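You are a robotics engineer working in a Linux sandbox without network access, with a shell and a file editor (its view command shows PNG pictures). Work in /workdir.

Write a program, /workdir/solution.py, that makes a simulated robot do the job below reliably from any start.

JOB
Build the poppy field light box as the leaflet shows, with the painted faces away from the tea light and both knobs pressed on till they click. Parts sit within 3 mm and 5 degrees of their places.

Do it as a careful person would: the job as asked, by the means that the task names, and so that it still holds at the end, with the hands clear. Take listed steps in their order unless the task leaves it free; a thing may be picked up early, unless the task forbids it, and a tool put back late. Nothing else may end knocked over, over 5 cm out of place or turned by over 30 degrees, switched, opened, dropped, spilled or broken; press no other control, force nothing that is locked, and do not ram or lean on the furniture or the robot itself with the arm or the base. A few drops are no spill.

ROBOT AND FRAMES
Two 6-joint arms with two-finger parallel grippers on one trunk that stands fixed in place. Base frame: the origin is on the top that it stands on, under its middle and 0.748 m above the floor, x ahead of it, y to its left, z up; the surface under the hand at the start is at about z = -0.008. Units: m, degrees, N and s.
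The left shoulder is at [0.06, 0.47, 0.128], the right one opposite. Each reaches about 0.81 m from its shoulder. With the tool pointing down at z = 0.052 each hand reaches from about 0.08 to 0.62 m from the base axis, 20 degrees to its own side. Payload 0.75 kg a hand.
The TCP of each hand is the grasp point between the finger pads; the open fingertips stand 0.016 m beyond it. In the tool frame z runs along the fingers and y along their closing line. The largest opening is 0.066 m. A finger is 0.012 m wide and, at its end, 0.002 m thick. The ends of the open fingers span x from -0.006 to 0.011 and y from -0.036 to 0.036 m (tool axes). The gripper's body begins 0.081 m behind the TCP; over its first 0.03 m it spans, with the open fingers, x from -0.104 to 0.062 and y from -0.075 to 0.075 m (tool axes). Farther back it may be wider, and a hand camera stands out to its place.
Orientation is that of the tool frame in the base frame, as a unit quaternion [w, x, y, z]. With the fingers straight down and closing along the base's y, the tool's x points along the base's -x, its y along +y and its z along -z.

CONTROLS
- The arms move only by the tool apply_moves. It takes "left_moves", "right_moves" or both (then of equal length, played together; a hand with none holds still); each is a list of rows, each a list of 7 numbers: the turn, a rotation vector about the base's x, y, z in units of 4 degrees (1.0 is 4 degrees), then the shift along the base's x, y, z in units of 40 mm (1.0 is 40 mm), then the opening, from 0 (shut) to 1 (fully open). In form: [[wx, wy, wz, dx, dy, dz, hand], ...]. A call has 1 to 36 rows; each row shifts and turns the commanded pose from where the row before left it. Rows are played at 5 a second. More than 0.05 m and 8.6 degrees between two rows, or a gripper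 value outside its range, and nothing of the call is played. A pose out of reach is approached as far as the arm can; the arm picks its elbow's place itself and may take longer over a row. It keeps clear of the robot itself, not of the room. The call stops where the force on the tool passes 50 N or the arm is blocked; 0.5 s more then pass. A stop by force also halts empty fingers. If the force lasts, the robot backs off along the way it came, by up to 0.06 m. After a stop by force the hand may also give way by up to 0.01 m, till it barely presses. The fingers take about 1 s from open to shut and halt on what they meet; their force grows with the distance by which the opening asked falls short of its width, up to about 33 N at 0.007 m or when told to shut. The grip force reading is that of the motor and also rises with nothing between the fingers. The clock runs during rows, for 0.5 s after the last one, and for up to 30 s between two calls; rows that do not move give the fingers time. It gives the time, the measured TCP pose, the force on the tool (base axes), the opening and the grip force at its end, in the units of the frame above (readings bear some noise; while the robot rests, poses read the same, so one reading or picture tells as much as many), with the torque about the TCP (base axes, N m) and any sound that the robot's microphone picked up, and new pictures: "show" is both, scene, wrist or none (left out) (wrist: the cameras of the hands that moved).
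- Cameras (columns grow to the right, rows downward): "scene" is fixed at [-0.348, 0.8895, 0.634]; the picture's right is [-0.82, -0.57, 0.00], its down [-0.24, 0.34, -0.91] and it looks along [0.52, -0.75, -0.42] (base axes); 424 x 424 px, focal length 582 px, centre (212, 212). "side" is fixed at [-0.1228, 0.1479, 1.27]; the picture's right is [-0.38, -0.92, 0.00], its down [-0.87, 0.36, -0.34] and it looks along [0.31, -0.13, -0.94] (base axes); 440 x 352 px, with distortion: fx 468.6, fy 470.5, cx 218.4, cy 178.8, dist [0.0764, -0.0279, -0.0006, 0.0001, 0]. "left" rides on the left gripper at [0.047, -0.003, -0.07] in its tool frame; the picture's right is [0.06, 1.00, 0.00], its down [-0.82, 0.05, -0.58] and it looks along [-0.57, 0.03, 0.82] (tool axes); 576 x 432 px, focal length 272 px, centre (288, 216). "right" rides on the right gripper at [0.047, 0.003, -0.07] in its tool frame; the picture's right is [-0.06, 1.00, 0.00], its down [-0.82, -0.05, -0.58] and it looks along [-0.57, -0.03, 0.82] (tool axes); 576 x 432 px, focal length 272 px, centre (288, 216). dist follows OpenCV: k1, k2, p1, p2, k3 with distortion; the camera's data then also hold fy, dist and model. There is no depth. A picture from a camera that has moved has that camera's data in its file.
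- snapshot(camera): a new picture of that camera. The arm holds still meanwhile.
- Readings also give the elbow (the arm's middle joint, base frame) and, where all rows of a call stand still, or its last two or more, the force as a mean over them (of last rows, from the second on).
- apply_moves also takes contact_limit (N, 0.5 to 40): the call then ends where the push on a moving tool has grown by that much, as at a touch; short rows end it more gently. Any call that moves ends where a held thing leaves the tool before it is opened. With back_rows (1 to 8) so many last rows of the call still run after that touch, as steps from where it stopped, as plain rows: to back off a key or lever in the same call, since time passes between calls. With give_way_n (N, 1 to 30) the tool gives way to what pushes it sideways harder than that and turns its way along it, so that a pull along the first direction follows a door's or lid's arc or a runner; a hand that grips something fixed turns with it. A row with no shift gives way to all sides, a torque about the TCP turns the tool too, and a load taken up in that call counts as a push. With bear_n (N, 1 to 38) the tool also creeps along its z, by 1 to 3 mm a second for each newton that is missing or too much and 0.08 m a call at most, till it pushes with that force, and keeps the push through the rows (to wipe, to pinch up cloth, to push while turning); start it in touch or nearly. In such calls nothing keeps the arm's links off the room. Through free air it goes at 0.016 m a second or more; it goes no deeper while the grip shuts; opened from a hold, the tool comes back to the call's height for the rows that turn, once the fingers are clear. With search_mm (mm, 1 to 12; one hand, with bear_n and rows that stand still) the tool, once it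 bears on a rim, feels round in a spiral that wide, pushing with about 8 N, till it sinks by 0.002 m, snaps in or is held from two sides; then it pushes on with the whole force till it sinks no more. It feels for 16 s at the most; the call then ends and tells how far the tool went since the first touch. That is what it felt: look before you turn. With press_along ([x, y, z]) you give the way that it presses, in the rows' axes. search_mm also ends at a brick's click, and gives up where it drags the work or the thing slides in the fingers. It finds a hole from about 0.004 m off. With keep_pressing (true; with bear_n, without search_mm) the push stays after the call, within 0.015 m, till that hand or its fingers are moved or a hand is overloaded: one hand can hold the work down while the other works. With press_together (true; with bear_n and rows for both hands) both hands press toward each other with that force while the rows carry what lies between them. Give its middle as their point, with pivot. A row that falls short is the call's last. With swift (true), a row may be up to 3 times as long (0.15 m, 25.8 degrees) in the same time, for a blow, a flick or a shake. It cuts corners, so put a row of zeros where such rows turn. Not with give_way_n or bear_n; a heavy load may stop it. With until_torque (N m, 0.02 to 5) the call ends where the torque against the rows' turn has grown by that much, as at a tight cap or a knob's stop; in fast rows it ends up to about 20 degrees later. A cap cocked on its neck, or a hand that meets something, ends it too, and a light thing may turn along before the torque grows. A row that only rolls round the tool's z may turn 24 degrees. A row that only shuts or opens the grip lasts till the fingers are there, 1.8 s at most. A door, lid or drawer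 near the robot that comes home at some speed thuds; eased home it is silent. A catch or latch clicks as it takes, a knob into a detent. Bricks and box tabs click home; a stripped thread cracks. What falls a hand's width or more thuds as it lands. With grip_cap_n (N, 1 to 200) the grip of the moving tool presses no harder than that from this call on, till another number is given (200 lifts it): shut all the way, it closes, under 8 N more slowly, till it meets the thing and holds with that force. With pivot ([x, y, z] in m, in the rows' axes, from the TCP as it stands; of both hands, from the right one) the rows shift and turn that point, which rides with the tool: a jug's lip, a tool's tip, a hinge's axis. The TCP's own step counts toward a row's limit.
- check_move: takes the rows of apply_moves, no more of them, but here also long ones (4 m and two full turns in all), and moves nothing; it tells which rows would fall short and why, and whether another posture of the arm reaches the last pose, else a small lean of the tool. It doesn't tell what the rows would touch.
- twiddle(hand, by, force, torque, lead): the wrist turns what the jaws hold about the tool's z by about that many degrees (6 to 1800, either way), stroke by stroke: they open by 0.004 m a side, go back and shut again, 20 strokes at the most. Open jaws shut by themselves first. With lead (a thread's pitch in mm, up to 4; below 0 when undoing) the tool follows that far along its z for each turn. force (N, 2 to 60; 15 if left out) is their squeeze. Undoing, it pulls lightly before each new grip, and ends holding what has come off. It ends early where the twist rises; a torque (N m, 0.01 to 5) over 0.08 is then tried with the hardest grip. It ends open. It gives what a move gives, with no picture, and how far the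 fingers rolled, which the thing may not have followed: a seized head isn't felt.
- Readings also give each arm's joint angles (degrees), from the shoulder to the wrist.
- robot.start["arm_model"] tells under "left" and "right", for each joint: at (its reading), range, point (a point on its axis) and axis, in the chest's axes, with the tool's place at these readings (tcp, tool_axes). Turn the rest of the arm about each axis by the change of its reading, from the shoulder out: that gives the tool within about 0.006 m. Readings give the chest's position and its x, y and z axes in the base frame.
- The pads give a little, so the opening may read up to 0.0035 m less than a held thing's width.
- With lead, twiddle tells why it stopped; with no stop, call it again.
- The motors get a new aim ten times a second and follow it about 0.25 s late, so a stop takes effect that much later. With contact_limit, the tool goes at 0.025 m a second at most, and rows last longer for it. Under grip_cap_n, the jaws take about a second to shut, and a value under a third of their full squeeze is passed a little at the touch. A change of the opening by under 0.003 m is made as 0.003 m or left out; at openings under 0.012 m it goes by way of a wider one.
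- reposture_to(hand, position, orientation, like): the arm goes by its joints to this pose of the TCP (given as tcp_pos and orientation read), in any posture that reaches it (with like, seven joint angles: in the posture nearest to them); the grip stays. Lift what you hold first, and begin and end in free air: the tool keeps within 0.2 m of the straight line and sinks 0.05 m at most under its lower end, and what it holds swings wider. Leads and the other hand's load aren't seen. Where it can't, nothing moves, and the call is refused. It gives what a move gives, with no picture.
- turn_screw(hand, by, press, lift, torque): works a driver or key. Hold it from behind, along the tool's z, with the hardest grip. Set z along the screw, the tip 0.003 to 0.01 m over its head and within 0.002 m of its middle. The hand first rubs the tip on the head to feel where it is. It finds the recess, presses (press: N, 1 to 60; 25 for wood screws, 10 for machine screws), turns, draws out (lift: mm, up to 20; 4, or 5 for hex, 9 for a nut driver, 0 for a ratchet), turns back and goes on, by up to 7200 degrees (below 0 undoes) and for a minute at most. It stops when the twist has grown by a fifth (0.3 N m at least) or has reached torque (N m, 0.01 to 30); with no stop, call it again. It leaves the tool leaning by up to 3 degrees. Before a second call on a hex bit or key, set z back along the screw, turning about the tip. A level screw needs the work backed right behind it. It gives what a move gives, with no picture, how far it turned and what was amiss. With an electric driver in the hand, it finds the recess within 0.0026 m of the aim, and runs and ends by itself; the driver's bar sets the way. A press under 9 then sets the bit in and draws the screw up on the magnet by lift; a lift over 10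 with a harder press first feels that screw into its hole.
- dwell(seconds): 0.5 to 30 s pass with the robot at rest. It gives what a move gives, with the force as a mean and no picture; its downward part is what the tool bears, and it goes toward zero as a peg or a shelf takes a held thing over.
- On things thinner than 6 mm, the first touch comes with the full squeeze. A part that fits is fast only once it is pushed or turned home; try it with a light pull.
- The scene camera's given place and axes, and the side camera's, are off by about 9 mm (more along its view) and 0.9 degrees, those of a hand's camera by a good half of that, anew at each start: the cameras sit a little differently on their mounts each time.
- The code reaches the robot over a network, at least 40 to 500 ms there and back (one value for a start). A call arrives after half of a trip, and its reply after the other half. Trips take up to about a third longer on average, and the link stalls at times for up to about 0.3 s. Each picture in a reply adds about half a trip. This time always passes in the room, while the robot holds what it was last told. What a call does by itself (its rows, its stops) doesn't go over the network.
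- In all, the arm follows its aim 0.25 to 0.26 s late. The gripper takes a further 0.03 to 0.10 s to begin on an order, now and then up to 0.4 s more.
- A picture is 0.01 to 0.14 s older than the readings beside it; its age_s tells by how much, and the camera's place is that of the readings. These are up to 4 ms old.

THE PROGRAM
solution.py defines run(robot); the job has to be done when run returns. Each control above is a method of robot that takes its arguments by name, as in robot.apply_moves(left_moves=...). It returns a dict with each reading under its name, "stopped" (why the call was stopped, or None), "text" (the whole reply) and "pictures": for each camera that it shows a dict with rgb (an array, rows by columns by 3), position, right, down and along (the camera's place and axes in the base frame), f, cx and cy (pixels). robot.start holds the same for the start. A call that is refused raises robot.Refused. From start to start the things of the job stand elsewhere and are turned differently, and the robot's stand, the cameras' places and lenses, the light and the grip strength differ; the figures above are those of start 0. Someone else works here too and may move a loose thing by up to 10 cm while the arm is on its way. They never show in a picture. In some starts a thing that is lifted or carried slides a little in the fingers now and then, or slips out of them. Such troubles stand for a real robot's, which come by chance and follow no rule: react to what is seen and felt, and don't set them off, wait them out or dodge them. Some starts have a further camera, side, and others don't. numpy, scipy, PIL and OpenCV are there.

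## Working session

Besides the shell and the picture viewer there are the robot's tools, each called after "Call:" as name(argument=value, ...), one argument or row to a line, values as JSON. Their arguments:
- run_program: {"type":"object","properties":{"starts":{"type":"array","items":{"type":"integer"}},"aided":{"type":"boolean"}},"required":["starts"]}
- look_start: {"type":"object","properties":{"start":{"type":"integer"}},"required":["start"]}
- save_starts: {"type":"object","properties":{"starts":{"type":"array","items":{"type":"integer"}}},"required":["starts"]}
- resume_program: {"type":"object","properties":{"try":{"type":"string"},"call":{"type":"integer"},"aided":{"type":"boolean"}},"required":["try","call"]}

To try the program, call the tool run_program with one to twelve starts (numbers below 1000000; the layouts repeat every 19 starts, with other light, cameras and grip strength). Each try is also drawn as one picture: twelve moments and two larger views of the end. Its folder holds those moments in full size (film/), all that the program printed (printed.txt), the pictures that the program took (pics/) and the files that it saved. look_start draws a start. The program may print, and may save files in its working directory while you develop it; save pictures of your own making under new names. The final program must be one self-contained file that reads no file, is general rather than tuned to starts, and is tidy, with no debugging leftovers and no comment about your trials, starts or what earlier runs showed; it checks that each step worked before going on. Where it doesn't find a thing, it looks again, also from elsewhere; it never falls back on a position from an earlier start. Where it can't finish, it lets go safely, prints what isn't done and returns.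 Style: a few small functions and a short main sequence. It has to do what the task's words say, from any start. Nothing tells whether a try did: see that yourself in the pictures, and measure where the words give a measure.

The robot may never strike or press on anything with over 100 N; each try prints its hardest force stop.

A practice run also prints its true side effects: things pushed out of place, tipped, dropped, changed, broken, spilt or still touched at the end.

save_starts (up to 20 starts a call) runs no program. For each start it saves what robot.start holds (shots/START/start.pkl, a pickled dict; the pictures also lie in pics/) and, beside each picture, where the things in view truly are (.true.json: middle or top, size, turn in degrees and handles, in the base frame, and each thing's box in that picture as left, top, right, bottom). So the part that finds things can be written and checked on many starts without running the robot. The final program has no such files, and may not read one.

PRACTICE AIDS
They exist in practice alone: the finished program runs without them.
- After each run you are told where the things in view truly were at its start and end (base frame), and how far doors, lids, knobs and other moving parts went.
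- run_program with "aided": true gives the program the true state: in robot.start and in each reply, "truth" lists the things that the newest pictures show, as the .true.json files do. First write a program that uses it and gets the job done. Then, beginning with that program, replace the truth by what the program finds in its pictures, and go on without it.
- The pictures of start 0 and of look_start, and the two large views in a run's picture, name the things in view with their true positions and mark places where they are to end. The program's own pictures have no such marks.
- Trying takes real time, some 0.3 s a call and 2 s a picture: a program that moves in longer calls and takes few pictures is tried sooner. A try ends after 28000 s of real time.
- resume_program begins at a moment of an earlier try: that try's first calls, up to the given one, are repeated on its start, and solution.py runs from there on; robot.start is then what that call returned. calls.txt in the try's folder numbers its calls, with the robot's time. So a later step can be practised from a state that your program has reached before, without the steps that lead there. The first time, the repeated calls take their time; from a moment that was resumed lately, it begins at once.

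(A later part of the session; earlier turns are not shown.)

Call:
run_program(
  starts=[10526,238147,921996,337253,851698,646955,94322,700955,656762,88549,61342,67822],
  aided=true,
)

```text
start 10526: the program ran to its end; ended at 1227 s after 523 calls; force stops 0; side effects: none; picture: runs/049_start10526/film.png
truly, at the start (base frame, m): grooved base middle [0.262, 0.016, 0.055], turned -85.0 degrees; green grass panel middle [0.294, 0.231, 0.048], turned -85.0 degrees; red poppy panel middle [0.186, 0.221, 0.048], turned -85.0 degrees; yellow wheat panel middle [0.33, 0.234, 0.048], turned -85.0 degrees; purple hill panel middle [0.258, 0.227, 0.048], turned -85.0 degrees; blue sky panel middle [0.222, 0.224, 0.048], turned -85.0 degrees; side wall middle [0.358, -0.13, 0.042], turned -88.0 degrees; side wall middle [0.36, -0.182, 0.042], turned -88.0 degrees; case roof middle [0.225, -0.217, 0.01], turned -88.0 degrees; electric tea light middle [0.389, -0.266, 0.016], turned -88.0 degrees; dark wooden knob middle [0.353, -0.217, 0.007], turned 97.0 degrees; dark wooden knob middle [0.33, -0.295, 0.01], turned -88.0 degrees; light box leaflet middle [0.532, 0.031, 0.124], turned -89.0 degrees; cut-out board middle [0.258, 0.227, 0.001], turned -85.0 degrees; case parts board middle [0.293, -0.215, 0.0], turned -88.0 degrees; napkin middle [0.397, -0.422, 0.019], its own corners [[0.41, -0.343, -0.006], [0.497, -0.468, -0.001], [0.366, -0.526, -0.008], [0.265, -0.382, -0.008]], 31% lying open
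truly, at the end (base frame, m): grooved base middle [0.262, 0.015, 0.055], turned -85.0 degrees; green grass panel middle [0.198, 0.01, 0.05], turned -85.0 degrees; red poppy panel middle [0.218, 0.011, 0.05], turned -85.0 degrees; blue sky panel middle [0.278, 0.017, 0.05], turned -85.0 degrees; side wall middle [0.23, 0.093, 0.056], turned 96.0 degrees; side wall middle [0.245, -0.066, 0.056], turned -85.0 degrees; case roof middle [0.237, 0.013, 0.113], turned 95.0 degrees; electric tea light middle [0.317, 0.021, 0.018], turned 168.0 degrees; dark wooden knob middle [0.245, -0.066, 0.12], turned -69.0 degrees; dark wooden knob middle [0.23, 0.093, 0.12], turned 65.0 degrees; napkin middle [0.397, -0.422, 0.019], its own corners [[0.41, -0.343, -0.006], [0.497, -0.468, -0.001], [0.366, -0.526, -0.008], [0.265, -0.382, -0.008]], 31% lying open; yellow t-shirt middle [0.343, 0.463, 0.014], its own corners (two of the hem, then the upper outer ends) [[0.317, 0.414, -0.007], [0.285, 0.474, -0.007], [0.312, 0.51, -0.007], [0.414, 0.387, -0.007]], the middle of its top edge [0.334, 0.491, 0.022], 29% lying open; case parts board middle [0.293, -0.215, 0.0], turned -88.0 degrees; cut-out board middle [0.258, 0.227, 0.001], turned -85.0 degrees; light box leaflet middle [0.532, 0.031, 0.124], turned -89.0 degrees
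RESULT te2.4 bl1.3 pu1.4 ye1.5 re0.8 gr1.0 si0.6 si1.3 ro0.2 kn0.5 kn1.3  clicks 2
calls 523 pics 122 sim 1226 real 1411 cpu 76

start 238147: the program ran to its end; ended at 1089 s after 429 calls; force stops 0; side effects: none; picture: runs/049_start238147/film.png
truly, at the start (base frame, m): grooved base middle [0.19, 0.002, 0.053], turned -97.0 degrees; green grass panel middle [0.317, 0.211, 0.046], turned -97.0 degrees; red poppy panel middle [0.21, 0.224, 0.046], turned -97.0 degrees; yellow wheat panel middle [0.353, 0.206, 0.046], turned -97.0 degrees; purple hill panel middle [0.281, 0.215, 0.046], turned -97.0 degrees; blue sky panel middle [0.246, 0.22, 0.046], turned -97.0 degrees; side wall middle [0.316, -0.166, 0.04], turned -97.0 degrees; side wall middle [0.31, -0.218, 0.04], turned -97.0 degrees; case roof middle [0.171, -0.232, 0.009], turned -97.0 degrees; electric tea light middle [0.326, -0.305, 0.015], turned -97.0 degrees; dark wooden knob middle [0.251, -0.263, 0.006], turned 105.0 degrees; dark wooden knob middle [0.263, -0.325, 0.009], turned -97.0 degrees; light box leaflet middle [0.513, -0.006, 0.123], turned -97.0 degrees; cut-out board middle [0.281, 0.215, -0.001], turned -97.0 degrees; case parts board middle [0.239, -0.24, -0.002], turned -97.0 degrees; napkin middle [0.309, -0.461, 0.018], its own corners [[0.335, -0.384, -0.008], [0.401, -0.522, -0.003], [0.263, -0.558, -0.01], [0.185, -0.4, -0.009]], 31% lying open
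truly, at the end (base frame, m): grooved base middle [0.19, 0.001, 0.053], turned -96.0 degrees; green grass panel middle [0.125, 0.009, 0.048], turned -96.0 degrees; red poppy panel middle [0.145, 0.005, 0.048], turned -96.0 degrees; yellow wheat panel middle [0.165, 0.004, 0.048], turned -96.0 degrees; purple hill panel middle [0.184, 0.001, 0.048], turned -96.0 degrees; blue sky panel middle [0.204, -0.001, 0.048], turned -96.0 degrees; side wall middle [0.173, 0.083, 0.054], turned 83.0 degrees; side wall middle [0.155, -0.076, 0.054], turned 83.0 degrees; case roof middle [0.164, 0.003, 0.111], turned -96.0 degrees; electric tea light middle [0.243, -0.004, 0.017], turned -135.0 degrees; dark wooden knob middle [0.156, -0.076, 0.119], turned -79.0 degrees; dark wooden knob middle [0.173, 0.083, 0.119], turned 89.0 degrees; yellow t-shirt middle [0.392, 0.422, 0.012], its own corners (two of the hem, then the upper outer ends) [[0.36, 0.378, -0.008], [0.337, 0.442, -0.008], [0.369, 0.473, -0.009], [0.45, 0.336, -0.009]], the middle of its top edge [0.388, 0.452, 0.02], 29% lying open; napkin middle [0.309, -0.461, 0.018], its own corners [[0.335, -0.384, -0.008], [0.401, -0.522, -0.003], [0.263, -0.558, -0.01], [0.185, -0.4, -0.009]], 31% lying open; cut-out board middle [0.281, 0.215, -0.001], turned -97.0 degrees; case parts board middle [0.239, -0.239, -0.002], turned -97.0 degrees
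RESULT te1.2 bl1.0 pu1.2 ye0.4 re0.7 gr1.3 si0.6 si1.8 ro1.3 kn1.1 kn1.3  clicks 2
calls 429 pics 115 sim 1088 real 1277 cpu 78

start 921996: the program ran to its end; ended at 1092 s after 438 calls; force stops 0; side effects: none; picture: runs/049_start921996/film.png
truly, at the start (base frame, m): grooved base middle [0.262, -0.038, 0.061], turned 0.0 degrees; green grass panel middle [0.356, 0.171, 0.054], turned -98.0 degrees; red poppy panel middle [0.249, 0.186, 0.054], turned -98.0 degrees; yellow wheat panel middle [0.392, 0.166, 0.054], turned -98.0 degrees; purple hill panel middle [0.321, 0.176, 0.054], turned -98.0 degrees; blue sky panel middle [0.285, 0.181, 0.054], turned -98.0 degrees; side wall middle [0.365, -0.19, 0.048], turned -96.0 degrees; side wall middle [0.359, -0.242, 0.048], turned -96.0 degrees; case roof middle [0.22, -0.256, 0.016], turned -96.0 degrees; electric tea light middle [0.358, -0.299, 0.022], turned -61.0 degrees; dark wooden knob middle [0.305, -0.311, 0.013], turned -173.0 degrees; dark wooden knob middle [0.312, -0.349, 0.016], turned -96.0 degrees; case parts board middle [0.288, -0.264, 0.006], turned -96.0 degrees; cut-out board middle [0.321, 0.176, 0.007], turned -98.0 degrees; light box leaflet middle [0.56, -0.046, 0.13], turned -95.0 degrees; napkin middle [0.36, -0.485, 0.025], its own corners [[0.384, -0.408, 0.0], [0.451, -0.545, 0.005], [0.314, -0.582, -0.002], [0.234, -0.425, -0.002]], 31% lying open
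truly, at the end (base frame, m): grooved base middle [0.262, -0.038, 0.061], turned 0.0 degrees; green grass panel middle [0.262, -0.104, 0.056], turned 0.0 degrees; red poppy panel middle [0.262, -0.083, 0.056], turned 0.0 degrees; yellow wheat panel middle [0.263, -0.063, 0.056], turned 0.0 degrees; purple hill panel middle [0.261, -0.043, 0.056], turned 0.0 degrees; blue sky panel middle [0.263, -0.024, 0.056], turned 0.0 degrees; side wall middle [0.342, -0.063, 0.062], turned 0.0 degrees; side wall middle [0.182, -0.063, 0.062], turned 0.0 degrees; case roof middle [0.263, -0.063, 0.119], turned -180.0 degrees; electric tea light middle [0.261, 0.016, 0.024], turned -83.0 degrees; dark wooden knob middle [0.182, -0.064, 0.126], turned -15.0 degrees; dark wooden knob middle [0.342, -0.063, 0.126], turned 164.0 degrees; yellow t-shirt middle [0.437, 0.399, 0.02], its own corners (two of the hem, then the upper outer ends) [[0.405, 0.355, -0.001], [0.381, 0.418, -0.001], [0.414, 0.45, -0.001], [0.496, 0.313, -0.001]], the middle of its top edge [0.433, 0.428, 0.028], 29% lying open; case parts board middle [0.288, -0.264, 0.006], turned -96.0 degrees; napkin middle [0.36, -0.485, 0.025], its own corners [[0.384, -0.408, 0.0], [0.451, -0.545, 0.005], [0.314, -0.582, -0.002], [0.234, -0.425, -0.002]], 31% lying open; cut-out board middle [0.32, 0.176, 0.007], turned -98.0 degrees
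RESULT te1.9 bl1.4 pu1.0 ye1.0 re0.0 gr1.0 si0.2 si0.2 ro1.0 kn0.0 kn1.0  clicks 2
calls 438 pics 112 sim 1091 real 1286 cpu 82

start 337253: the program ran to its end; ended at 1025 s after 415 calls; force stops 0; side effects: none; picture: runs/049_start337253/film.png
truly, at the start (base frame, m): grooved base middle [0.181, -0.006, 0.061], turned 169.0 degrees; green grass panel middle [0.282, 0.203, 0.054], turned -89.0 degrees; red poppy panel middle [0.174, 0.201, 0.054], turned -89.0 degrees; yellow wheat panel middle [0.318, 0.204, 0.054], turned -89.0 degrees; purple hill panel middle [0.246, 0.203, 0.054], turned -89.0 degrees; blue sky panel middle [0.21, 0.202, 0.054], turned -89.0 degrees; side wall middle [0.342, -0.165, 0.048], turned -89.0 degrees; side wall middle [0.343, -0.217, 0.048], turned -89.0 degrees; case roof middle [0.208, -0.25, 0.016], turned -89.0 degrees; electric tea light middle [0.371, -0.302, 0.022], turned -89.0 degrees; dark wooden knob middle [0.311, -0.276, 0.016], turned -89.0 degrees; dark wooden knob middle [0.312, -0.33, 0.016], turned -89.0 degrees; case parts board middle [0.276, -0.249, 0.006], turned -89.0 degrees; light box leaflet middle [0.52, -0.053, 0.131], turned -89.0 degrees; cut-out board middle [0.246, 0.203, 0.007], turned -89.0 degrees; napkin middle [0.377, -0.458, 0.025], its own corners [[0.391, -0.379, 0.0], [0.476, -0.505, 0.005], [0.344, -0.561, -0.002], [0.245, -0.416, -0.001]], 31% lying open
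truly, at the end (base frame, m): grooved base middle [0.181, -0.006, 0.061], turned 169.0 degrees; green grass panel middle [0.193, 0.058, 0.056], turned 169.0 degrees; red poppy panel middle [0.189, 0.038, 0.056], turned 169.0 degrees; yellow wheat panel middle [0.187, 0.018, 0.056], turned 169.0 degrees; purple hill panel middle [0.182, -0.001, 0.056], turned 169.0 degrees; blue sky panel middle [0.179, -0.021, 0.056], turned 169.0 degrees; side wall middle [0.108, 0.034, 0.062], turned 170.0 degrees; side wall middle [0.264, 0.003, 0.062], turned 169.0 degrees; case roof middle [0.186, 0.018, 0.119], turned 169.0 degrees; electric tea light middle [0.171, -0.059, 0.024], turned 62.0 degrees; dark wooden knob middle [0.107, 0.034, 0.126], turned -139.0 degrees; dark wooden knob middle [0.264, 0.003, 0.126], turned 140.0 degrees; yellow t-shirt middle [0.336, 0.428, 0.02], its own corners (two of the hem, then the upper outer ends) [[0.309, 0.38, -0.001], [0.278, 0.439, 0.0], [0.306, 0.475, -0.001], [0.405, 0.35, -0.001]], the middle of its top edge [0.328, 0.457, 0.028], 29% lying open; napkin middle [0.377, -0.458, 0.025], its own corners [[0.391, -0.379, 0.0], [0.476, -0.505, 0.005], [0.344, -0.561, -0.002], [0.245, -0.416, -0.001]], 31% lying open; case parts board middle [0.276, -0.249, 0.006], turned -89.0 degrees; cut-out board middle [0.246, 0.203, 0.007], turned -89.0 degrees
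RESULT te1.7 bl0.9 pu0.1 ye1.3 re0.6 gr0.4 si0.8 si0.5 ro0.6 kn0.3 kn0.4  clicks 2
calls 415 pics 112 sim 1024 real 1195 cpu 71

start 851698: the program ran to its end; ended at 1250 s after 407 calls; force stops 0; side effects: none; picture: runs/049_start851698/film.png
truly, at the start (base frame, m): grooved base middle [0.184, 0.004, 0.055], turned -167.0 degrees; green grass panel middle [0.294, 0.211, 0.048], turned -95.0 degrees; red poppy panel middle [0.186, 0.22, 0.048], turned -95.0 degrees; yellow wheat panel middle [0.33, 0.208, 0.048], turned -95.0 degrees; purple hill panel middle [0.258, 0.214, 0.048], turned -95.0 degrees; blue sky panel middle [0.222, 0.217, 0.048], turned -95.0 degrees; side wall middle [0.31, -0.164, 0.042], turned -95.0 degrees; side wall middle [0.306, -0.216, 0.042], turned -95.0 degrees; case roof middle [0.168, -0.235, 0.01], turned -95.0 degrees; electric tea light middle [0.338, -0.289, 0.016], turned 30.0 degrees; dark wooden knob middle [0.266, -0.289, 0.007], turned 160.0 degrees; dark wooden knob middle [0.26, -0.25, 0.007], turned 112.0 degrees; light box leaflet middle [0.499, -0.025, 0.124], turned -95.0 degrees; case parts board middle [0.236, -0.24, 0.0], turned -95.0 degrees; cut-out board middle [0.258, 0.214, 0.001], turned -95.0 degrees; napkin middle [0.314, -0.459, 0.019], its own corners [[0.337, -0.381, -0.006], [0.407, -0.516, -0.001], [0.271, -0.558, -0.008], [0.187, -0.403, -0.007]], 31% lying open
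truly, at the end (base frame, m): grooved base middle [0.179, 0.013, 0.055], turned -172.0 degrees; green grass panel middle [0.17, 0.077, 0.05], turned -172.0 degrees; red poppy panel middle [0.172, 0.058, 0.05], turned -172.0 degrees; yellow wheat panel middle [0.176, 0.038, 0.05], turned -172.0 degrees; purple hill panel middle [0.179, 0.018, 0.05], turned -172.0 degrees; blue sky panel middle [0.181, -0.001, 0.05], turned -172.0 degrees; side wall middle [0.276, -0.144, 0.018], turned -86.0 degrees; side wall middle [0.298, -0.194, 0.019], turned -88.0 degrees; case roof middle [0.162, -0.19, 0.01], turned -86.0 degrees; electric tea light middle [0.187, -0.04, 0.018], turned 136.0 degrees; dark wooden knob middle [0.266, -0.234, 0.007], turned -118.0 degrees; yellow t-shirt middle [0.366, 0.426, 0.014], its own corners (two of the hem, then the upper outer ends) [[0.335, 0.381, -0.007], [0.31, 0.444, -0.007], [0.341, 0.476, -0.007], [0.427, 0.342, -0.007]], the middle of its top edge [0.361, 0.456, 0.022], 29% lying open; napkin middle [0.314, -0.459, 0.019], its own corners [[0.337, -0.381, -0.006], [0.407, -0.516, -0.001], [0.271, -0.558, -0.008], [0.187, -0.403, -0.007]], 31% lying open; cut-out board middle [0.257, 0.215, 0.001], turned -95.0 degrees; case parts board middle [0.229, -0.183, 0.0], turned -86.0 degrees; light box leaflet middle [0.499, -0.025, 0.124], turned -95.0 degrees
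636, in install
    raise Trouble(f'the {part.name} is not fitted ({why}), nor are the parts after it')
prog.Trouble: the side wall is not fitted (the side wall has moved), nor are the parts after it

RESULT te1.8 bl0.9 pu0.7 ye0.5 re0.9 gr0.4/1 si197.8/72 si250.7/72 ro250.3 kn283.4/82 kn309.9/82  clicks 0
calls 407 pics 121 sim 1250 real 1471 cpu 304

start 646955: the program ran to its end; ended at 1067 s after 431 calls; force stops 0; side effects: none; picture: runs/049_start646955/film.png
truly, at the start (base frame, m): grooved base middle [0.315, 0.007, 0.057], turned 88.0 degrees; green grass panel middle [0.317, 0.227, 0.05], turned -90.0 degrees; red poppy panel middle [0.209, 0.228, 0.05], turned -90.0 degrees; yellow wheat panel middle [0.353, 0.227, 0.05], turned -90.0 degrees; purple hill panel middle [0.281, 0.227, 0.05], turned -90.0 degrees; blue sky panel middle [0.245, 0.228, 0.05], turned -90.0 degrees; side wall middle [0.367, -0.143, 0.045], turned -90.0 degrees; side wall middle [0.367, -0.195, 0.045], turned -90.0 degrees; case roof middle [0.231, -0.224, 0.013], turned -90.0 degrees; electric tea light middle [0.393, -0.28, 0.019], turned -90.0 degrees; dark wooden knob middle [0.333, -0.253, 0.013], turned -90.0 degrees; dark wooden knob middle [0.333, -0.307, 0.013], turned -90.0 degrees; case parts board middle [0.299, -0.225, 0.002], turned -90.0 degrees; cut-out board middle [0.281, 0.227, 0.003], turned -90.0 degrees; light box leaflet middle [0.547, -0.005, 0.127], turned -90.0 degrees; napkin middle [0.395, -0.436, 0.022], its own corners [[0.411, -0.357, -0.003], [0.492, -0.486, 0.002], [0.359, -0.538, -0.005], [0.264, -0.39, -0.005]], 31% lying open
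truly, at the end (base frame, m): grooved base middle [0.315, 0.007, 0.057], turned 88.0 degrees; yellow wheat panel middle [0.34, 0.006, 0.052], turned 88.0 degrees; purple hill panel middle [0.32, 0.007, 0.052], turned 88.0 degrees; blue sky panel middle [0.3, 0.007, 0.052], turned 88.0 degrees; side wall middle [0.342, 0.086, 0.059], turned 88.0 degrees; side wall middle [0.337, -0.074, 0.059], turned -92.0 degrees; case roof middle [0.34, 0.006, 0.116], turned 88.0 degrees; electric tea light middle [0.261, 0.009, 0.021], turned 161.0 degrees; dark wooden knob middle [0.337, -0.074, 0.123], turned 177.0 degrees; dark wooden knob middle [0.342, 0.086, 0.123], turned -163.0 degrees; napkin middle [0.395, -0.436, 0.022], its own corners [[0.411, -0.357, -0.003], [0.492, -0.486, 0.002], [0.359, -0.538, -0.005], [0.264, -0.39, -0.005]], 30% lying open; yellow t-shirt middle [0.376, 0.45, 0.017], its own corners (two of the hem, then the upper outer ends) [[0.348, 0.403, -0.004], [0.318, 0.463, -0.004], [0.347, 0.498, -0.005], [0.443, 0.371, -0.005]], the middle of its top edge [0.368, 0.479, 0.024], 29% lying open; cut-out board middle [0.281, 0.227, 0.003], turned -90.0 degrees; case parts board middle [0.299, -0.225, 0.002], turned -90.0 degrees; light box leaflet middle [0.547, -0.005, 0.127], turned -90.0 degrees
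RESULT te0.7 bl0.5 pu0.2 ye0.1 re0.4 gr0.7 si1.1 si0.8 ro1.0 kn1.3 kn1.0  clicks 2
calls 431 pics 117 sim 1066 real 1221 cpu 73

start 94322: the program ran to its end; ended at 1273 s after 478 calls; force stops 0; side effects: none; picture: runs/049_start94322/film.png
truly, at the start (base frame, m): grooved base middle [0.164, -0.016, 0.057], turned 11.0 degrees; green grass panel middle [0.28, 0.205, 0.05], turned -91.0 degrees; red poppy panel middle [0.172, 0.207, 0.05], turned -91.0 degrees; yellow wheat panel middle [0.316, 0.204, 0.05], turned -91.0 degrees; purple hill panel middle [0.244, 0.205, 0.05], turned -91.0 degrees; blue sky panel middle [0.208, 0.206, 0.05], turned -91.0 degrees; side wall middle [0.326, -0.172, 0.044], turned -91.0 degrees; side wall middle [0.325, -0.224, 0.044], turned -91.0 degrees; case roof middle [0.189, -0.252, 0.013], turned -91.0 degrees; electric tea light middle [0.36, -0.268, 0.019], turned -98.0 degrees; dark wooden knob middle [0.29, -0.281, 0.013], turned -91.0 degrees; dark wooden knob middle [0.29, -0.335, 0.013], turned -91.0 degrees; light box leaflet middle [0.504, -0.019, 0.127], turned -91.0 degrees; case parts board middle [0.257, -0.253, 0.002], turned -91.0 degrees; napkin middle [0.351, -0.465, 0.022], its own corners [[0.367, -0.386, -0.004], [0.448, -0.516, 0.001], [0.315, -0.567, -0.006], [0.22, -0.419, -0.005]], 31% lying open; cut-out board middle [0.244, 0.205, 0.003], turned -91.0 degrees
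truly, at the end (base frame, m): grooved base middle [0.166, -0.015, 0.057], turned 11.0 degrees; green grass panel middle [0.178, -0.079, 0.052], turned 11.0 degrees; red poppy panel middle [0.175, -0.059, 0.052], turned 11.0 degrees; blue sky panel middle [0.163, -0.001, 0.052], turned 11.0 degrees; side wall middle [0.249, -0.025, 0.058], turned -169.0 degrees; side wall middle [0.092, -0.055, 0.058], turned -170.0 degrees; case roof middle [0.171, -0.04, 0.115], turned -169.0 degrees; electric tea light middle [0.155, 0.037, 0.021], turned -82.0 degrees; dark wooden knob middle [0.092, -0.055, 0.122], turned -119.0 degrees; dark wooden knob middle [0.249, -0.025, 0.122], turned -160.0 degrees; yellow t-shirt middle [0.338, 0.421, 0.016], its own corners (two of the hem, then the upper outer ends) [[0.31, 0.374, -0.004], [0.28, 0.435, -0.004], [0.31, 0.47, -0.005], [0.405, 0.342, -0.005]], the middle of its top edge [0.331, 0.451, 0.024], 29% lying open; napkin middle [0.351, -0.465, 0.022], its own corners [[0.367, -0.386, -0.004], [0.448, -0.516, 0.001], [0.315, -0.567, -0.006], [0.22, -0.419, -0.005]], 31% lying open; case parts board middle [0.257, -0.253, 0.002], turned -91.0 degrees; cut-out board middle [0.245, 0.205, 0.003], turned -91.0 degrees; light box leaflet middle [0.504, -0.019, 0.127], turned -91.0 degrees
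RESULT te1.4 bl0.7 pu0.1 ye0.5 re0.4 gr0.4 si0.8 si0.4 ro0.5 kn0.8 kn0.3  clicks 2
calls 478 pics 122 sim 1272 real 1418 cpu 91

start 700955: the program ran to its end; ended at 1018 s after 419 calls; force stops 0; side effects: none; picture: runs/049_start700955/film.png
truly, at the start (base frame, m): grooved base middle [0.224, 0.042, 0.053], turned -13.0 degrees; green grass panel middle [0.251, 0.258, 0.046], turned -89.0 degrees; red poppy panel middle [0.143, 0.255, 0.046], turned -89.0 degrees; yellow wheat panel middle [0.287, 0.259, 0.046], turned -89.0 degrees; purple hill panel middle [0.215, 0.257, 0.046], turned -89.0 degrees; blue sky panel middle [0.179, 0.256, 0.046], turned -89.0 degrees; side wall middle [0.321, -0.132, 0.04], turned -88.0 degrees; side wall middle [0.323, -0.184, 0.04], turned -88.0 degrees; case roof middle [0.188, -0.219, 0.009], turned -88.0 degrees; electric tea light middle [0.343, -0.285, 0.015], turned -173.0 degrees; dark wooden knob middle [0.273, -0.229, 0.006], turned -176.0 degrees; dark wooden knob middle [0.294, -0.297, 0.009], turned -88.0 degrees; case parts board middle [0.256, -0.217, -0.002], turned -88.0 degrees; light box leaflet middle [0.49, 0.031, 0.123], turned -88.0 degrees; cut-out board middle [0.215, 0.257, -0.001], turned -89.0 degrees; napkin middle [0.361, -0.424, 0.018], its own corners [[0.374, -0.344, -0.008], [0.462, -0.469, -0.003], [0.331, -0.527, -0.01], [0.229, -0.384, -0.009]], 31% lying open
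truly, at the end (base frame, m): grooved base middle [0.228, 0.044, 0.053], turned -12.0 degrees; green grass panel middle [0.213, -0.019, 0.048], turned -12.0 degrees; blue sky panel middle [0.23, 0.059, 0.048], turned -12.0 degrees; side wall middle [0.144, 0.037, 0.054], turned -12.0 degrees; side wall middle [0.3, 0.003, 0.054], turned 168.0 degrees; case roof middle [0.222, 0.019, 0.111], turned -12.0 degrees; electric tea light middle [0.238, 0.097, 0.017], turned -164.0 degrees; dark wooden knob middle [0.3, 0.003, 0.119], turned -31.0 degrees; dark wooden knob middle [0.144, 0.037, 0.119], turned 165.0 degrees; napkin middle [0.361, -0.424, 0.018], its own corners [[0.374, -0.344, -0.008], [0.462, -0.469, -0.003], [0.331, -0.527, -0.01], [0.229, -0.384, -0.009]], 31% lying open; yellow t-shirt middle [0.301, 0.461, 0.012], its own corners (two of the hem, then the upper outer ends) [[0.276, 0.412, -0.008], [0.243, 0.472, -0.008], [0.27, 0.508, -0.009], [0.372, 0.386, -0.009]], the middle of its top edge [0.292, 0.49, 0.02], 29% lying open; case parts board middle [0.256, -0.217, -0.002], turned -88.0 degrees; cut-out board middle [0.215, 0.257, -0.001], turned -89.0 degrees; light box leaflet middle [0.49, 0.031, 0.123], turned -88.0 degrees
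RESULT te1.4 bl1.2 pu1.0 ye0.9 re1.6 gr1.6 si1.0 si1.1 ro1.0 kn1.4 kn1.5  clicks 2
calls 419 pics 111 sim 1018 real 1199 cpu 74

start 656762: the program ran to its end; ended at 1293 s after 497 calls; force stops 0; side effects: none; picture: runs/049_start656762/film.png
truly, at the start (base frame, m): grooved base middle [0.294, -0.021, 0.057], turned -85.0 degrees; green grass panel middle [0.314, 0.219, 0.051], turned -79.0 degrees; red poppy panel middle [0.208, 0.199, 0.051], turned -79.0 degrees; yellow wheat panel middle [0.349, 0.226, 0.051], turned -79.0 degrees; purple hill panel middle [0.278, 0.213, 0.051], turned -79.0 degrees; blue sky panel middle [0.243, 0.206, 0.051], turned -79.0 degrees; side wall middle [0.395, -0.168, 0.045], turned -84.0 degrees; side wall middle [0.4, -0.22, 0.045], turned -84.0 degrees; case roof middle [0.268, -0.263, 0.013], turned -84.0 degrees; electric tea light middle [0.434, -0.302, 0.019], turned -84.0 degrees; dark wooden knob middle [0.372, -0.281, 0.013], turned -84.0 degrees; dark wooden knob middle [0.377, -0.335, 0.013], turned -84.0 degrees; light box leaflet middle [0.555, 0.004, 0.127], turned -84.0 degrees; cut-out board middle [0.278, 0.213, 0.004], turned -79.0 degrees; case parts board middle [0.335, -0.256, 0.003], turned -84.0 degrees; napkin middle [0.452, -0.457, 0.022], its own corners [[0.46, -0.377, -0.003], [0.554, -0.497, 0.002], [0.427, -0.562, -0.005], [0.317, -0.425, -0.005]], 31% lying open
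truly, at the end (base frame, m): grooved base middle [0.295, -0.023, 0.057], turned -84.0 degrees; green grass panel middle [0.23, -0.029, 0.053], turned -84.0 degrees; red poppy panel middle [0.25, -0.027, 0.053], turned -84.0 degrees; side wall middle [0.262, 0.054, 0.059], turned -84.0 degrees; side wall middle [0.28, -0.105, 0.059], turned -84.0 degrees; case roof middle [0.271, -0.026, 0.116], turned -84.0 degrees; electric tea light middle [0.348, -0.017, 0.021], turned 132.0 degrees; dark wooden knob middle [0.279, -0.105, 0.123], turned -165.0 degrees; dark wooden knob middle [0.262, 0.054, 0.123], turned 71.0 degrees; yellow t-shirt middle [0.343, 0.423, 0.017], its own corners (two of the hem, then the upper outer ends) [[0.32, 0.373, -0.004], [0.284, 0.43, -0.004], [0.309, 0.468, -0.005], [0.418, 0.351, -0.004]], the middle of its top edge [0.333, 0.451, 0.024], 29% lying open; case parts board middle [0.335, -0.257, 0.003], turned -84.0 degrees; napkin middle [0.452, -0.457, 0.022], its own corners [[0.46, -0.377, -0.003], [0.554, -0.497, 0.002], [0.427, -0.562, -0.005], [0.317, -0.425, -0.005]], 31% lying open; cut-out board middle [0.279, 0.212, 0.004], turned -79.0 degrees; light box leaflet middle [0.555, 0.004, 0.127], turned -84.0 degrees
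RESULT te1.0 bl1.1 pu1.1 ye3.3/4 re1.2 gr1.3 si0.8 si1.7 ro1.4 kn1.0 kn1.1  clicks 2
calls 497 pics 124 sim 1292 real 1501 cpu 80

start 88549: the program ran to its end; ended at 1342 s after 493 calls; force stops 0; side effects: none; picture: runs/049_start88549/film.png
truly, at the start (base frame, m): grooved base middle [0.226, 0.017, 0.06], turned -83.0 degrees; green grass panel middle [0.249, 0.233, 0.053], turned -92.0 degrees; red poppy panel middle [0.141, 0.237, 0.053], turned -92.0 degrees; yellow wheat panel middle [0.285, 0.232, 0.053], turned -92.0 degrees; purple hill panel middle [0.213, 0.235, 0.053], turned -92.0 degrees; blue sky panel middle [0.177, 0.236, 0.053], turned -92.0 degrees; side wall middle [0.328, -0.14, 0.047], turned -86.0 degrees; side wall middle [0.332, -0.192, 0.047], turned -86.0 degrees; case roof middle [0.199, -0.232, 0.015], turned -86.0 degrees; electric tea light middle [0.364, -0.275, 0.021], turned -86.0 degrees; dark wooden knob middle [0.309, -0.283, 0.012], turned -109.0 degrees; dark wooden knob middle [0.285, -0.324, 0.012], turned 53.0 degrees; light box leaflet middle [0.492, 0.028, 0.129], turned -86.0 degrees; case parts board middle [0.266, -0.227, 0.005], turned -86.0 degrees; cut-out board middle [0.213, 0.235, 0.006], turned -92.0 degrees; napkin middle [0.379, -0.43, 0.024], its own corners [[0.388, -0.35, -0.001], [0.48, -0.472, 0.004], [0.352, -0.535, -0.003], [0.244, -0.395, -0.003]], 31% lying open
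truly, at the end (base frame, m): grooved base middle [0.227, 0.015, 0.06], turned -83.0 degrees; green grass panel middle [0.162, 0.008, 0.055], turned -83.0 degrees; red poppy panel middle [0.182, 0.011, 0.055], turned -83.0 degrees; yellow wheat panel middle [0.202, 0.013, 0.055], turned -83.0 degrees; purple hill panel middle [0.222, 0.014, 0.055], turned -83.0 degrees; blue sky panel middle [0.242, 0.018, 0.055], turned -83.0 degrees; side wall middle [0.193, 0.093, 0.061], turned -83.0 degrees; side wall middle [0.211, -0.067, 0.061], turned -83.0 degrees; case roof middle [0.203, 0.013, 0.118], turned -83.0 degrees; electric tea light middle [0.281, 0.022, 0.023], turned 132.0 degrees; dark wooden knob middle [0.193, 0.092, 0.125], turned -19.0 degrees; dark wooden knob middle [0.211, -0.067, 0.125], turned -68.0 degrees; napkin middle [0.379, -0.43, 0.024], its own corners [[0.388, -0.35, -0.001], [0.48, -0.472, 0.004], [0.352, -0.535, -0.003], [0.244, -0.395, -0.003]], 31% lying open; yellow t-shirt middle [0.288, 0.452, 0.019], its own corners (two of the hem, then the upper outer ends) [[0.264, 0.402, -0.002], [0.229, 0.46, -0.002], [0.256, 0.497, -0.002], [0.362, 0.379, -0.002]], the middle of its top edge [0.278, 0.48, 0.027], 29% lying open; case parts board middle [0.266, -0.227, 0.005], turned -86.0 degrees; cut-out board middle [0.213, 0.234, 0.006], turned -92.0 degrees
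RESULT te1.7 bl1.2 pu0.4 ye1.1 re1.5 gr1.0 si1.8 si1.1 ro1.3 kn0.9 kn1.0  clicks 2
calls 493 pics 126 sim 1341 real 1504 cpu 85

start 61342: the program ran to its end; ended at 1393 s after 494 calls; force stops 0; side effects: none; picture: runs/049_start61342/film.png
truly, at the start (base frame, m): grooved base middle [0.217, 0.009, 0.06], turned -90.0 degrees; green grass panel middle [0.256, 0.24, 0.053], turned -90.0 degrees; red poppy panel middle [0.148, 0.24, 0.053], turned -90.0 degrees; yellow wheat panel middle [0.292, 0.241, 0.053], turned -90.0 degrees; purple hill panel middle [0.22, 0.24, 0.053], turned -90.0 degrees; blue sky panel middle [0.184, 0.24, 0.053], turned -90.0 degrees; side wall middle [0.321, -0.144, 0.047], turned -87.0 degrees; side wall middle [0.324, -0.196, 0.047], turned -87.0 degrees; case roof middle [0.19, -0.233, 0.016], turned -87.0 degrees; electric tea light middle [0.365, -0.246, 0.022], turned -72.0 degrees; dark wooden knob middle [0.293, -0.256, 0.016], turned -87.0 degrees; dark wooden knob middle [0.308, -0.325, 0.013], turned 32.0 degrees; light box leaflet middle [0.49, 0.059, 0.13], turned -87.0 degrees; cut-out board middle [0.22, 0.24, 0.006], turned -90.0 degrees; case parts board middle [0.258, -0.23, 0.005], turned -87.0 degrees; napkin middle [0.364, -0.436, 0.025], its own corners [[0.376, -0.356, -0.001], [0.464, -0.481, 0.004], [0.334, -0.54, -0.003], [0.231, -0.397, -0.002]], 31% lying open
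truly, at the end (base frame, m): grooved base middle [0.217, 0.009, 0.06], turned -90.0 degrees; green grass panel middle [0.152, 0.009, 0.055], turned -90.0 degrees; red poppy panel middle [0.172, 0.008, 0.055], turned -90.0 degrees; yellow wheat panel middle [0.192, 0.009, 0.055], turned -90.0 degrees; purple hill panel middle [0.212, 0.009, 0.055], turned -90.0 degrees; blue sky panel middle [0.232, 0.009, 0.055], turned -90.0 degrees; side wall middle [0.191, 0.089, 0.061], turned 89.0 degrees; side wall middle [0.191, -0.072, 0.061], turned 90.0 degrees; case roof middle [0.191, 0.008, 0.118], turned -90.0 degrees; electric tea light middle [0.272, 0.008, 0.024], turned 2.0 degrees; dark wooden knob middle [0.192, 0.089, 0.126], turned -158.0 degrees; dark wooden knob middle [0.192, -0.071, 0.126], turned -72.0 degrees; napkin middle [0.364, -0.436, 0.025], its own corners [[0.376, -0.356, -0.001], [0.464, -0.481, 0.005], [0.334, -0.54, -0.003], [0.231, -0.397, -0.002]], 30% lying open; yellow t-shirt middle [0.298, 0.448, 0.019], its own corners (two of the hem, then the upper outer ends) [[0.273, 0.399, -0.001], [0.24, 0.458, -0.001], [0.267, 0.495, -0.002], [0.37, 0.373, -0.002]], the middle of its top edge [0.289, 0.477, 0.027], 29% lying open; case parts board middle [0.258, -0.23, 0.005], turned -87.0 degrees; cut-out board middle [0.22, 0.24, 0.006], turned -90.0 degrees
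RESULT te1.6 bl0.0 pu0.0 ye0.0 re1.0 gr0.0 si1.0 si1.4 ro1.4 kn1.0 kn1.0  clicks 2
calls 494 pics 119 sim 1392 real 1579 cpu 105

start 67822: the program ran to its end; ended at 1199 s after 460 calls; force stops 0; side effects: none; picture: runs/049_start67822/film.png
truly, at the start (base frame, m): grooved base middle [0.295, 0.038, 0.057], turned -98.0 degrees; green grass panel middle [0.349, 0.243, 0.051], turned -98.0 degrees; red poppy panel middle [0.242, 0.258, 0.051], turned -98.0 degrees; yellow wheat panel middle [0.385, 0.238, 0.051], turned -98.0 degrees; purple hill panel middle [0.314, 0.248, 0.051], turned -98.0 degrees; blue sky panel middle [0.278, 0.253, 0.051], turned -98.0 degrees; side wall middle [0.363, -0.152, 0.045], turned -95.0 degrees; side wall middle [0.358, -0.204, 0.045], turned -95.0 degrees; case roof middle [0.22, -0.221, 0.013], turned -95.0 degrees; electric tea light middle [0.376, -0.291, 0.019], turned -95.0 degrees; dark wooden knob middle [0.346, -0.239, 0.01], turned 85.0 degrees; dark wooden knob middle [0.314, -0.312, 0.013], turned -95.0 degrees; case parts board middle [0.288, -0.227, 0.003], turned -95.0 degrees; cut-out board middle [0.314, 0.248, 0.004], turned -98.0 degrees; light box leaflet middle [0.552, -0.015, 0.127], turned -94.0 degrees; napkin middle [0.364, -0.446, 0.022], its own corners [[0.388, -0.369, -0.003], [0.458, -0.504, 0.002], [0.321, -0.545, -0.005], [0.238, -0.39, -0.005]], 31% lying open
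truly, at the end (base frame, m): grooved base middle [0.295, 0.037, 0.057], turned -97.0 degrees; green grass panel middle [0.23, 0.046, 0.053], turned -97.0 degrees; blue sky panel middle [0.309, 0.036, 0.053], turned -97.0 degrees; side wall middle [0.28, 0.12, 0.059], turned 83.0 degrees; side wall middle [0.26, -0.039, 0.059], turned -98.0 degrees; case roof middle [0.27, 0.04, 0.116], turned -98.0 degrees; electric tea light middle [0.348, 0.031, 0.021], turned 166.0 degrees; dark wooden knob middle [0.259, -0.039, 0.123], turned -85.0 degrees; dark wooden knob middle [0.28, 0.12, 0.123], turned -173.0 degrees; napkin middle [0.364, -0.446, 0.022], its own corners [[0.388, -0.369, -0.003], [0.458, -0.504, 0.002], [0.321, -0.545, -0.005], [0.238, -0.39, -0.005]], 30% lying open; yellow t-shirt middle [0.422, 0.438, 0.017], its own corners (two of the hem, then the upper outer ends) [[0.39, 0.394, -0.004], [0.365, 0.457, -0.004], [0.397, 0.489, -0.005], [0.482, 0.354, -0.004]], the middle of its top edge [0.417, 0.468, 0.024], 29% lying open; cut-out board middle [0.314, 0.248, 0.004], turned -98.0 degrees; case parts board middle [0.287, -0.228, 0.003], turned -95.0 degrees; light box leaflet middle [0.552, -0.015, 0.127], turned -94.0 degrees
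RESULT te1.1 bl1.6 pu1.1 ye1.0 re1.2 gr1.5 si0.9 si0.9 ro1.0 kn1.1 kn1.8  clicks 2
calls 460 pics 121 sim 1198 real 1379 cpu 75
```

```bash
cd /workdir/runs; grep -n "MOVED\|TROUBLE\|^STEP\|PLAN\|  !" 049_start851698/dev.txt | cut -c1-170 | head -60
```

```text
86:STEP 0 c48 tea light
87:PLAN c48 tea light right tilt 0/0 base [ 0. 54.  9.]
96:  MOVED c59 dark wooden kn [-2. -3.  0.] at [ 264. -292.    7.] yaw -134.0 tilt 81
97:  MOVED c59 dark wooden kn [3. 1. 0.] at [ 263. -249.    7.] yaw 46.0 tilt 81
123:  MOVED c74 electric tea l [-143.  241.    2.] at [195. -48.  18.] yaw 141.0 tilt 0
127:STEP 1 c75 blue panel
128:PLAN c75 blue panel left tilt 10/10 base [ 0. 15.  8.]
163:  MOVED c105 blue sky panel [ -35. -227.    2.] at [187. -10.  50.] yaw -167.0 tilt 0
167:STEP 2 c106 purple panel
168:PLAN c106 purple panel left tilt 0/0 base [ 0. -5.  8.]
202:  MOVED c134 purple hill pa [ -75. -205.    2.] at [183.   9.  50.] yaw -167.0 tilt 0
206:STEP 3 c135 yellow panel
207:PLAN c135 yellow panel left tilt 0/0 base [  0. -25.   8.]
242:  MOVED c167 yellow wheat p [-152. -179.    2.] at [178.  29.  50.] yaw -167.0 tilt 0
246:STEP 4 c168 red panel
247:PLAN c168 red panel left tilt 10/10 base [  0. -45.   8.]
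285:  MOVED c198 red poppy pane [ -14. -172.    2.] at [172.  48.  50.] yaw -167.0 tilt 0
289:STEP 5 c199 green panel
290:PLAN c199 green panel left tilt 0/0 base [  0. -65.   8.]
326:  MOVED c226 green grass pa [-126. -143.    2.] at [168.  68.  50.] yaw -167.0 tilt 0
331:STEP 6 c227 side wall
332:PLAN c227 side wall right tilt 20/20 base [-80. -25.  20.]
340:   ! 237 ['stopped in row 8 (right hand): the held thing left the tool; the commanded pose is now the measured one']
341:  TROUBLE 237 the right arm stopped: stopped in row 8 (right hand): the held thing left the tool; the commanded pose is now the measured one
344:  MOVED c240 side wall [-17.  21.  -2.] at [ 289. -195.   40.] yaw -95.0 tilt 27
345:  MOVED c240 side wall [ 0. -8.  1.] at [ 306. -224.   43.] yaw -95.0 tilt 10
356:PLAN c240 side wall right tilt 33/20 base [-80. -25.  20.]
365:  TROUBLE 253 the side wall was missed
367:  MOVED c256 grooved base [-5.  9.  0.] at [179.  13.  55.] yaw -172.0 tilt 0
368:  MOVED c256 green grass pa [2. 9. 0.] at [170.  77.  50.] yaw -172.0 tilt 1
369:  MOVED c256 red poppy pane [ 0. 10.  0.] at [172.  58.  50.] yaw -172.0 tilt 0
370:  MOVED c256 yellow wheat p [-2.  9.  0.] at [176.  38.  50.] yaw -172.0 tilt 0
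371:  MOVED c256 purple hill pa [-4.  9.  0.] at [179.  18.  50.] yaw -172.0 tilt 0
372:  MOVED c256 blue sky panel [-6.  9.  0.] at [181.  -1.  50.] yaw -172.0 tilt 0
373:  MOVED c256 side wall [-34.  20. -24.] at [ 276. -144.   18.] yaw -86.0 tilt 72
374:  MOVED c256 side wall [  9.   1. -21.] at [ 298. -194.   19.] yaw -88.0 tilt 72
375:  MOVED c256 case roof [-6. 45.  0.] at [ 162. -190.   10.] yaw -86.0 tilt 0
376:  MOVED c256 electric tea l [-8.  8.  0.] at [187. -40.  18.] yaw 136.0 tilt 0
377:  MOVED c256 dark wooden kn [ 3. 15.  0.] at [ 266. -234.    7.] yaw -118.0 tilt 83
378:  MOVED c256 dark wooden kn [-6. 23.  0.] at [ 260. -211.    7.] yaw 50.0 tilt 82
379:  MOVED c256 case parts boa [-7. 57.  0.] at [ 229. -183.    0.] yaw -86.0 tilt 0
394:PLAN c258 side wall right tilt 16/20 base [-80. -25.  20.]
400:  TROUBLE 260 the side wall has moved
408:PLAN c262 side wall right tilt 8/20 base [-80. -25.  20.]
413:  TROUBLE 264 the side wall has moved
421:PLAN c266 side wall right tilt 25/20 base [-80. -25.  20.]
427:  TROUBLE 269 the side wall has moved
447:PLAN c276 side wall right tilt 16/20 base [-80. -25.  20.]
452:  TROUBLE 278 the side wall has moved
545:PLAN c311 side wall left tilt 12/0 base [-80. -25.  20.]
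550:  TROUBLE 313 the side wall has moved
551:PLAN c313 side wall right tilt 23/20 base [-80. -25.  20.]
557:  TROUBLE 316 the side wall has moved
565:PLAN c318 side wall right tilt 23/20 base [-80. -25.  20.]
571:  TROUBLE 320 the side wall has moved
598:PLAN c329 side wall right tilt 20/20 base [-80. -25.  20.]
604:  TROUBLE 331 the side wall has moved
613:PLAN c334 side wall right tilt 26/20 base [-80. -25.  20.]
619:  TROUBLE 336 the side wall has moved
639:PLAN c344 side wall right tilt 24/20 base [-80. -25.  20.]
```

```bash
cd /workdir/runs; grep -n "MOVED\|TROUBLE\|^STEP\|PLAN\|  !\|LEANS\|TOUCH\|RETRY" 049_start656762/dev.txt | cut -c1-170 | head -70
```

```text
91:STEP 0 c45 tea light
92:PLAN c45 tea light right tilt 0/0 base [ 0. 54.  9.]
127:  MOVED c75 electric tea l [-86. 287.   2.] at [348. -15.  21.] yaw 131.0 tilt 0
131:STEP 1 c76 blue panel
132:PLAN c76 blue panel left tilt 0/0 base [ 0. 15.  8.]
160: RETRY
177: RETRY
185:  TROUBLE 118 the left arm does not reach so far
187:PLAN c120 blue panel left tilt 1/0 base [ 0. 15.  8.]
197:  TROUBLE 125 the left arm does not reach so far
199:PLAN c126 blue panel left tilt 1/0 base [ 0. 15.  8.]
209:  TROUBLE 131 the left arm does not reach so far
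211:PLAN c132 blue panel left tilt 0/1 panel rack [  0. -35.   6.]
240:PLAN c151 blue panel left tilt 1/0 base [ 0. 15.  8.]
277:  MOVED c178 blue sky panel [  67. -225.    2.] at [310. -19.  53.] yaw -84.0 tilt 0
282:STEP 2 c179 purple panel
283:PLAN c179 purple panel left tilt 10/10 base [ 0. -5.  8.]
311:  MOVED c205 electric tea l [ 0. -2.  0.] at [348. -17.  21.] yaw 131.0 tilt 0
318:  MOVED c209 purple hill pa [  12. -235.    2.] at [290. -22.  53.] yaw -84.0 tilt 0
323:STEP 3 c210 yellow panel
324:PLAN c210 yellow panel left tilt 10/10 base [  0. -25.   8.]
353:  MOVED c239 grooved base [ 1. -2.  0.] at [295. -23.  57.] yaw -84.0 tilt 0
354:  MOVED c239 blue sky panel [ 0. -2.  0.] at [310. -21.  53.] yaw -84.0 tilt 0
362:  MOVED c243 yellow wheat p [ -79. -251.    2.] at [270. -25.  53.] yaw -84.0 tilt 0
366:STEP 4 c244 red panel
367:PLAN c244 red panel left tilt 0/0 base [  0. -45.   8.]
395:  MOVED c269 purple hill pa [ 0. -2.  0.] at [290. -24.  53.] yaw -84.0 tilt 0
403:  MOVED c273 red poppy pane [  42. -227.    2.] at [250. -28.  53.] yaw -84.0 tilt 0
407:STEP 5 c274 green panel
408:PLAN c274 green panel left tilt 10/10 base [  0. -65.   8.]
438:  MOVED c298 grooved base [ 0. -2.  0.] at [295. -25.  57.] yaw -84.0 tilt 0
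439:  MOVED c298 yellow wheat p [ 0. -2.  0.] at [270. -27.  53.] yaw -84.0 tilt 0
446:  MOVED c302 green grass pa [ -84. -250.    2.] at [230. -31.  53.] yaw -84.0 tilt 0
450:STEP 6 c303 side wall
451:PLAN c303 side wall right tilt 30/30 base [-80. -25.  20.]
509:  MOVED c338 side wall [-133.  220.   14.] at [262.  52.  59.] yaw -84.0 tilt 0
514:STEP 7 c339 side wall
515:PLAN c339 side wall right tilt 0/0 base [ 80. -25.  20.]
570:  MOVED c371 grooved base [0. 2. 0.] at [295. -23.  57.] yaw -84.0 tilt 0
571:  MOVED c371 green grass pa [0. 2. 0.] at [230. -29.  53.] yaw -84.0 tilt 0
572:  MOVED c371 yellow wheat p [0. 2. 0.] at [270. -25.  53.] yaw -84.0 tilt 0
573:  MOVED c371 side wall [0. 2. 0.] at [262.  54.  59.] yaw -84.0 tilt 0
574:  MOVED c371 side wall [-115.   63.   14.] at [ 280. -105.   59.] yaw -84.0 tilt 0
579:STEP 8 c372 roof
589:LEANS [0, 0, 0, 0, 0]
590:PLAN c376 roof right tilt 0/0 base [  0. -25. 108.]
621:  MOVED c398 yellow wheat p [-3.  0.  0.] at [267. -25.  53.] yaw -84.0 tilt 4
638:  MOVED c404 case roof [  3. 237. 103.] at [271. -26. 116.] yaw -84.0 tilt 0
643:STEP 9 c405 knob
644:PLAN c405 knob right tilt 10/10 base [-80. -25. 116.]
681:  MOVED c430 dark wooden kn [-110.  335.  111.] at [262.  54. 124.] yaw 71.0 tilt 0
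693: TOUCH knob
694:   ! 443 ['heard: snap']
703:STEP 10 c448 knob
704:PLAN c448 knob right tilt 0/0 base [ 80. -25. 116.]
742:  MOVED c474 dark wooden kn [  17. -159.    0.] at [ 279. -105.  124.] yaw -166.0 tilt 0
752: TOUCH knob
753:   ! 485 ['heard: snap']
```

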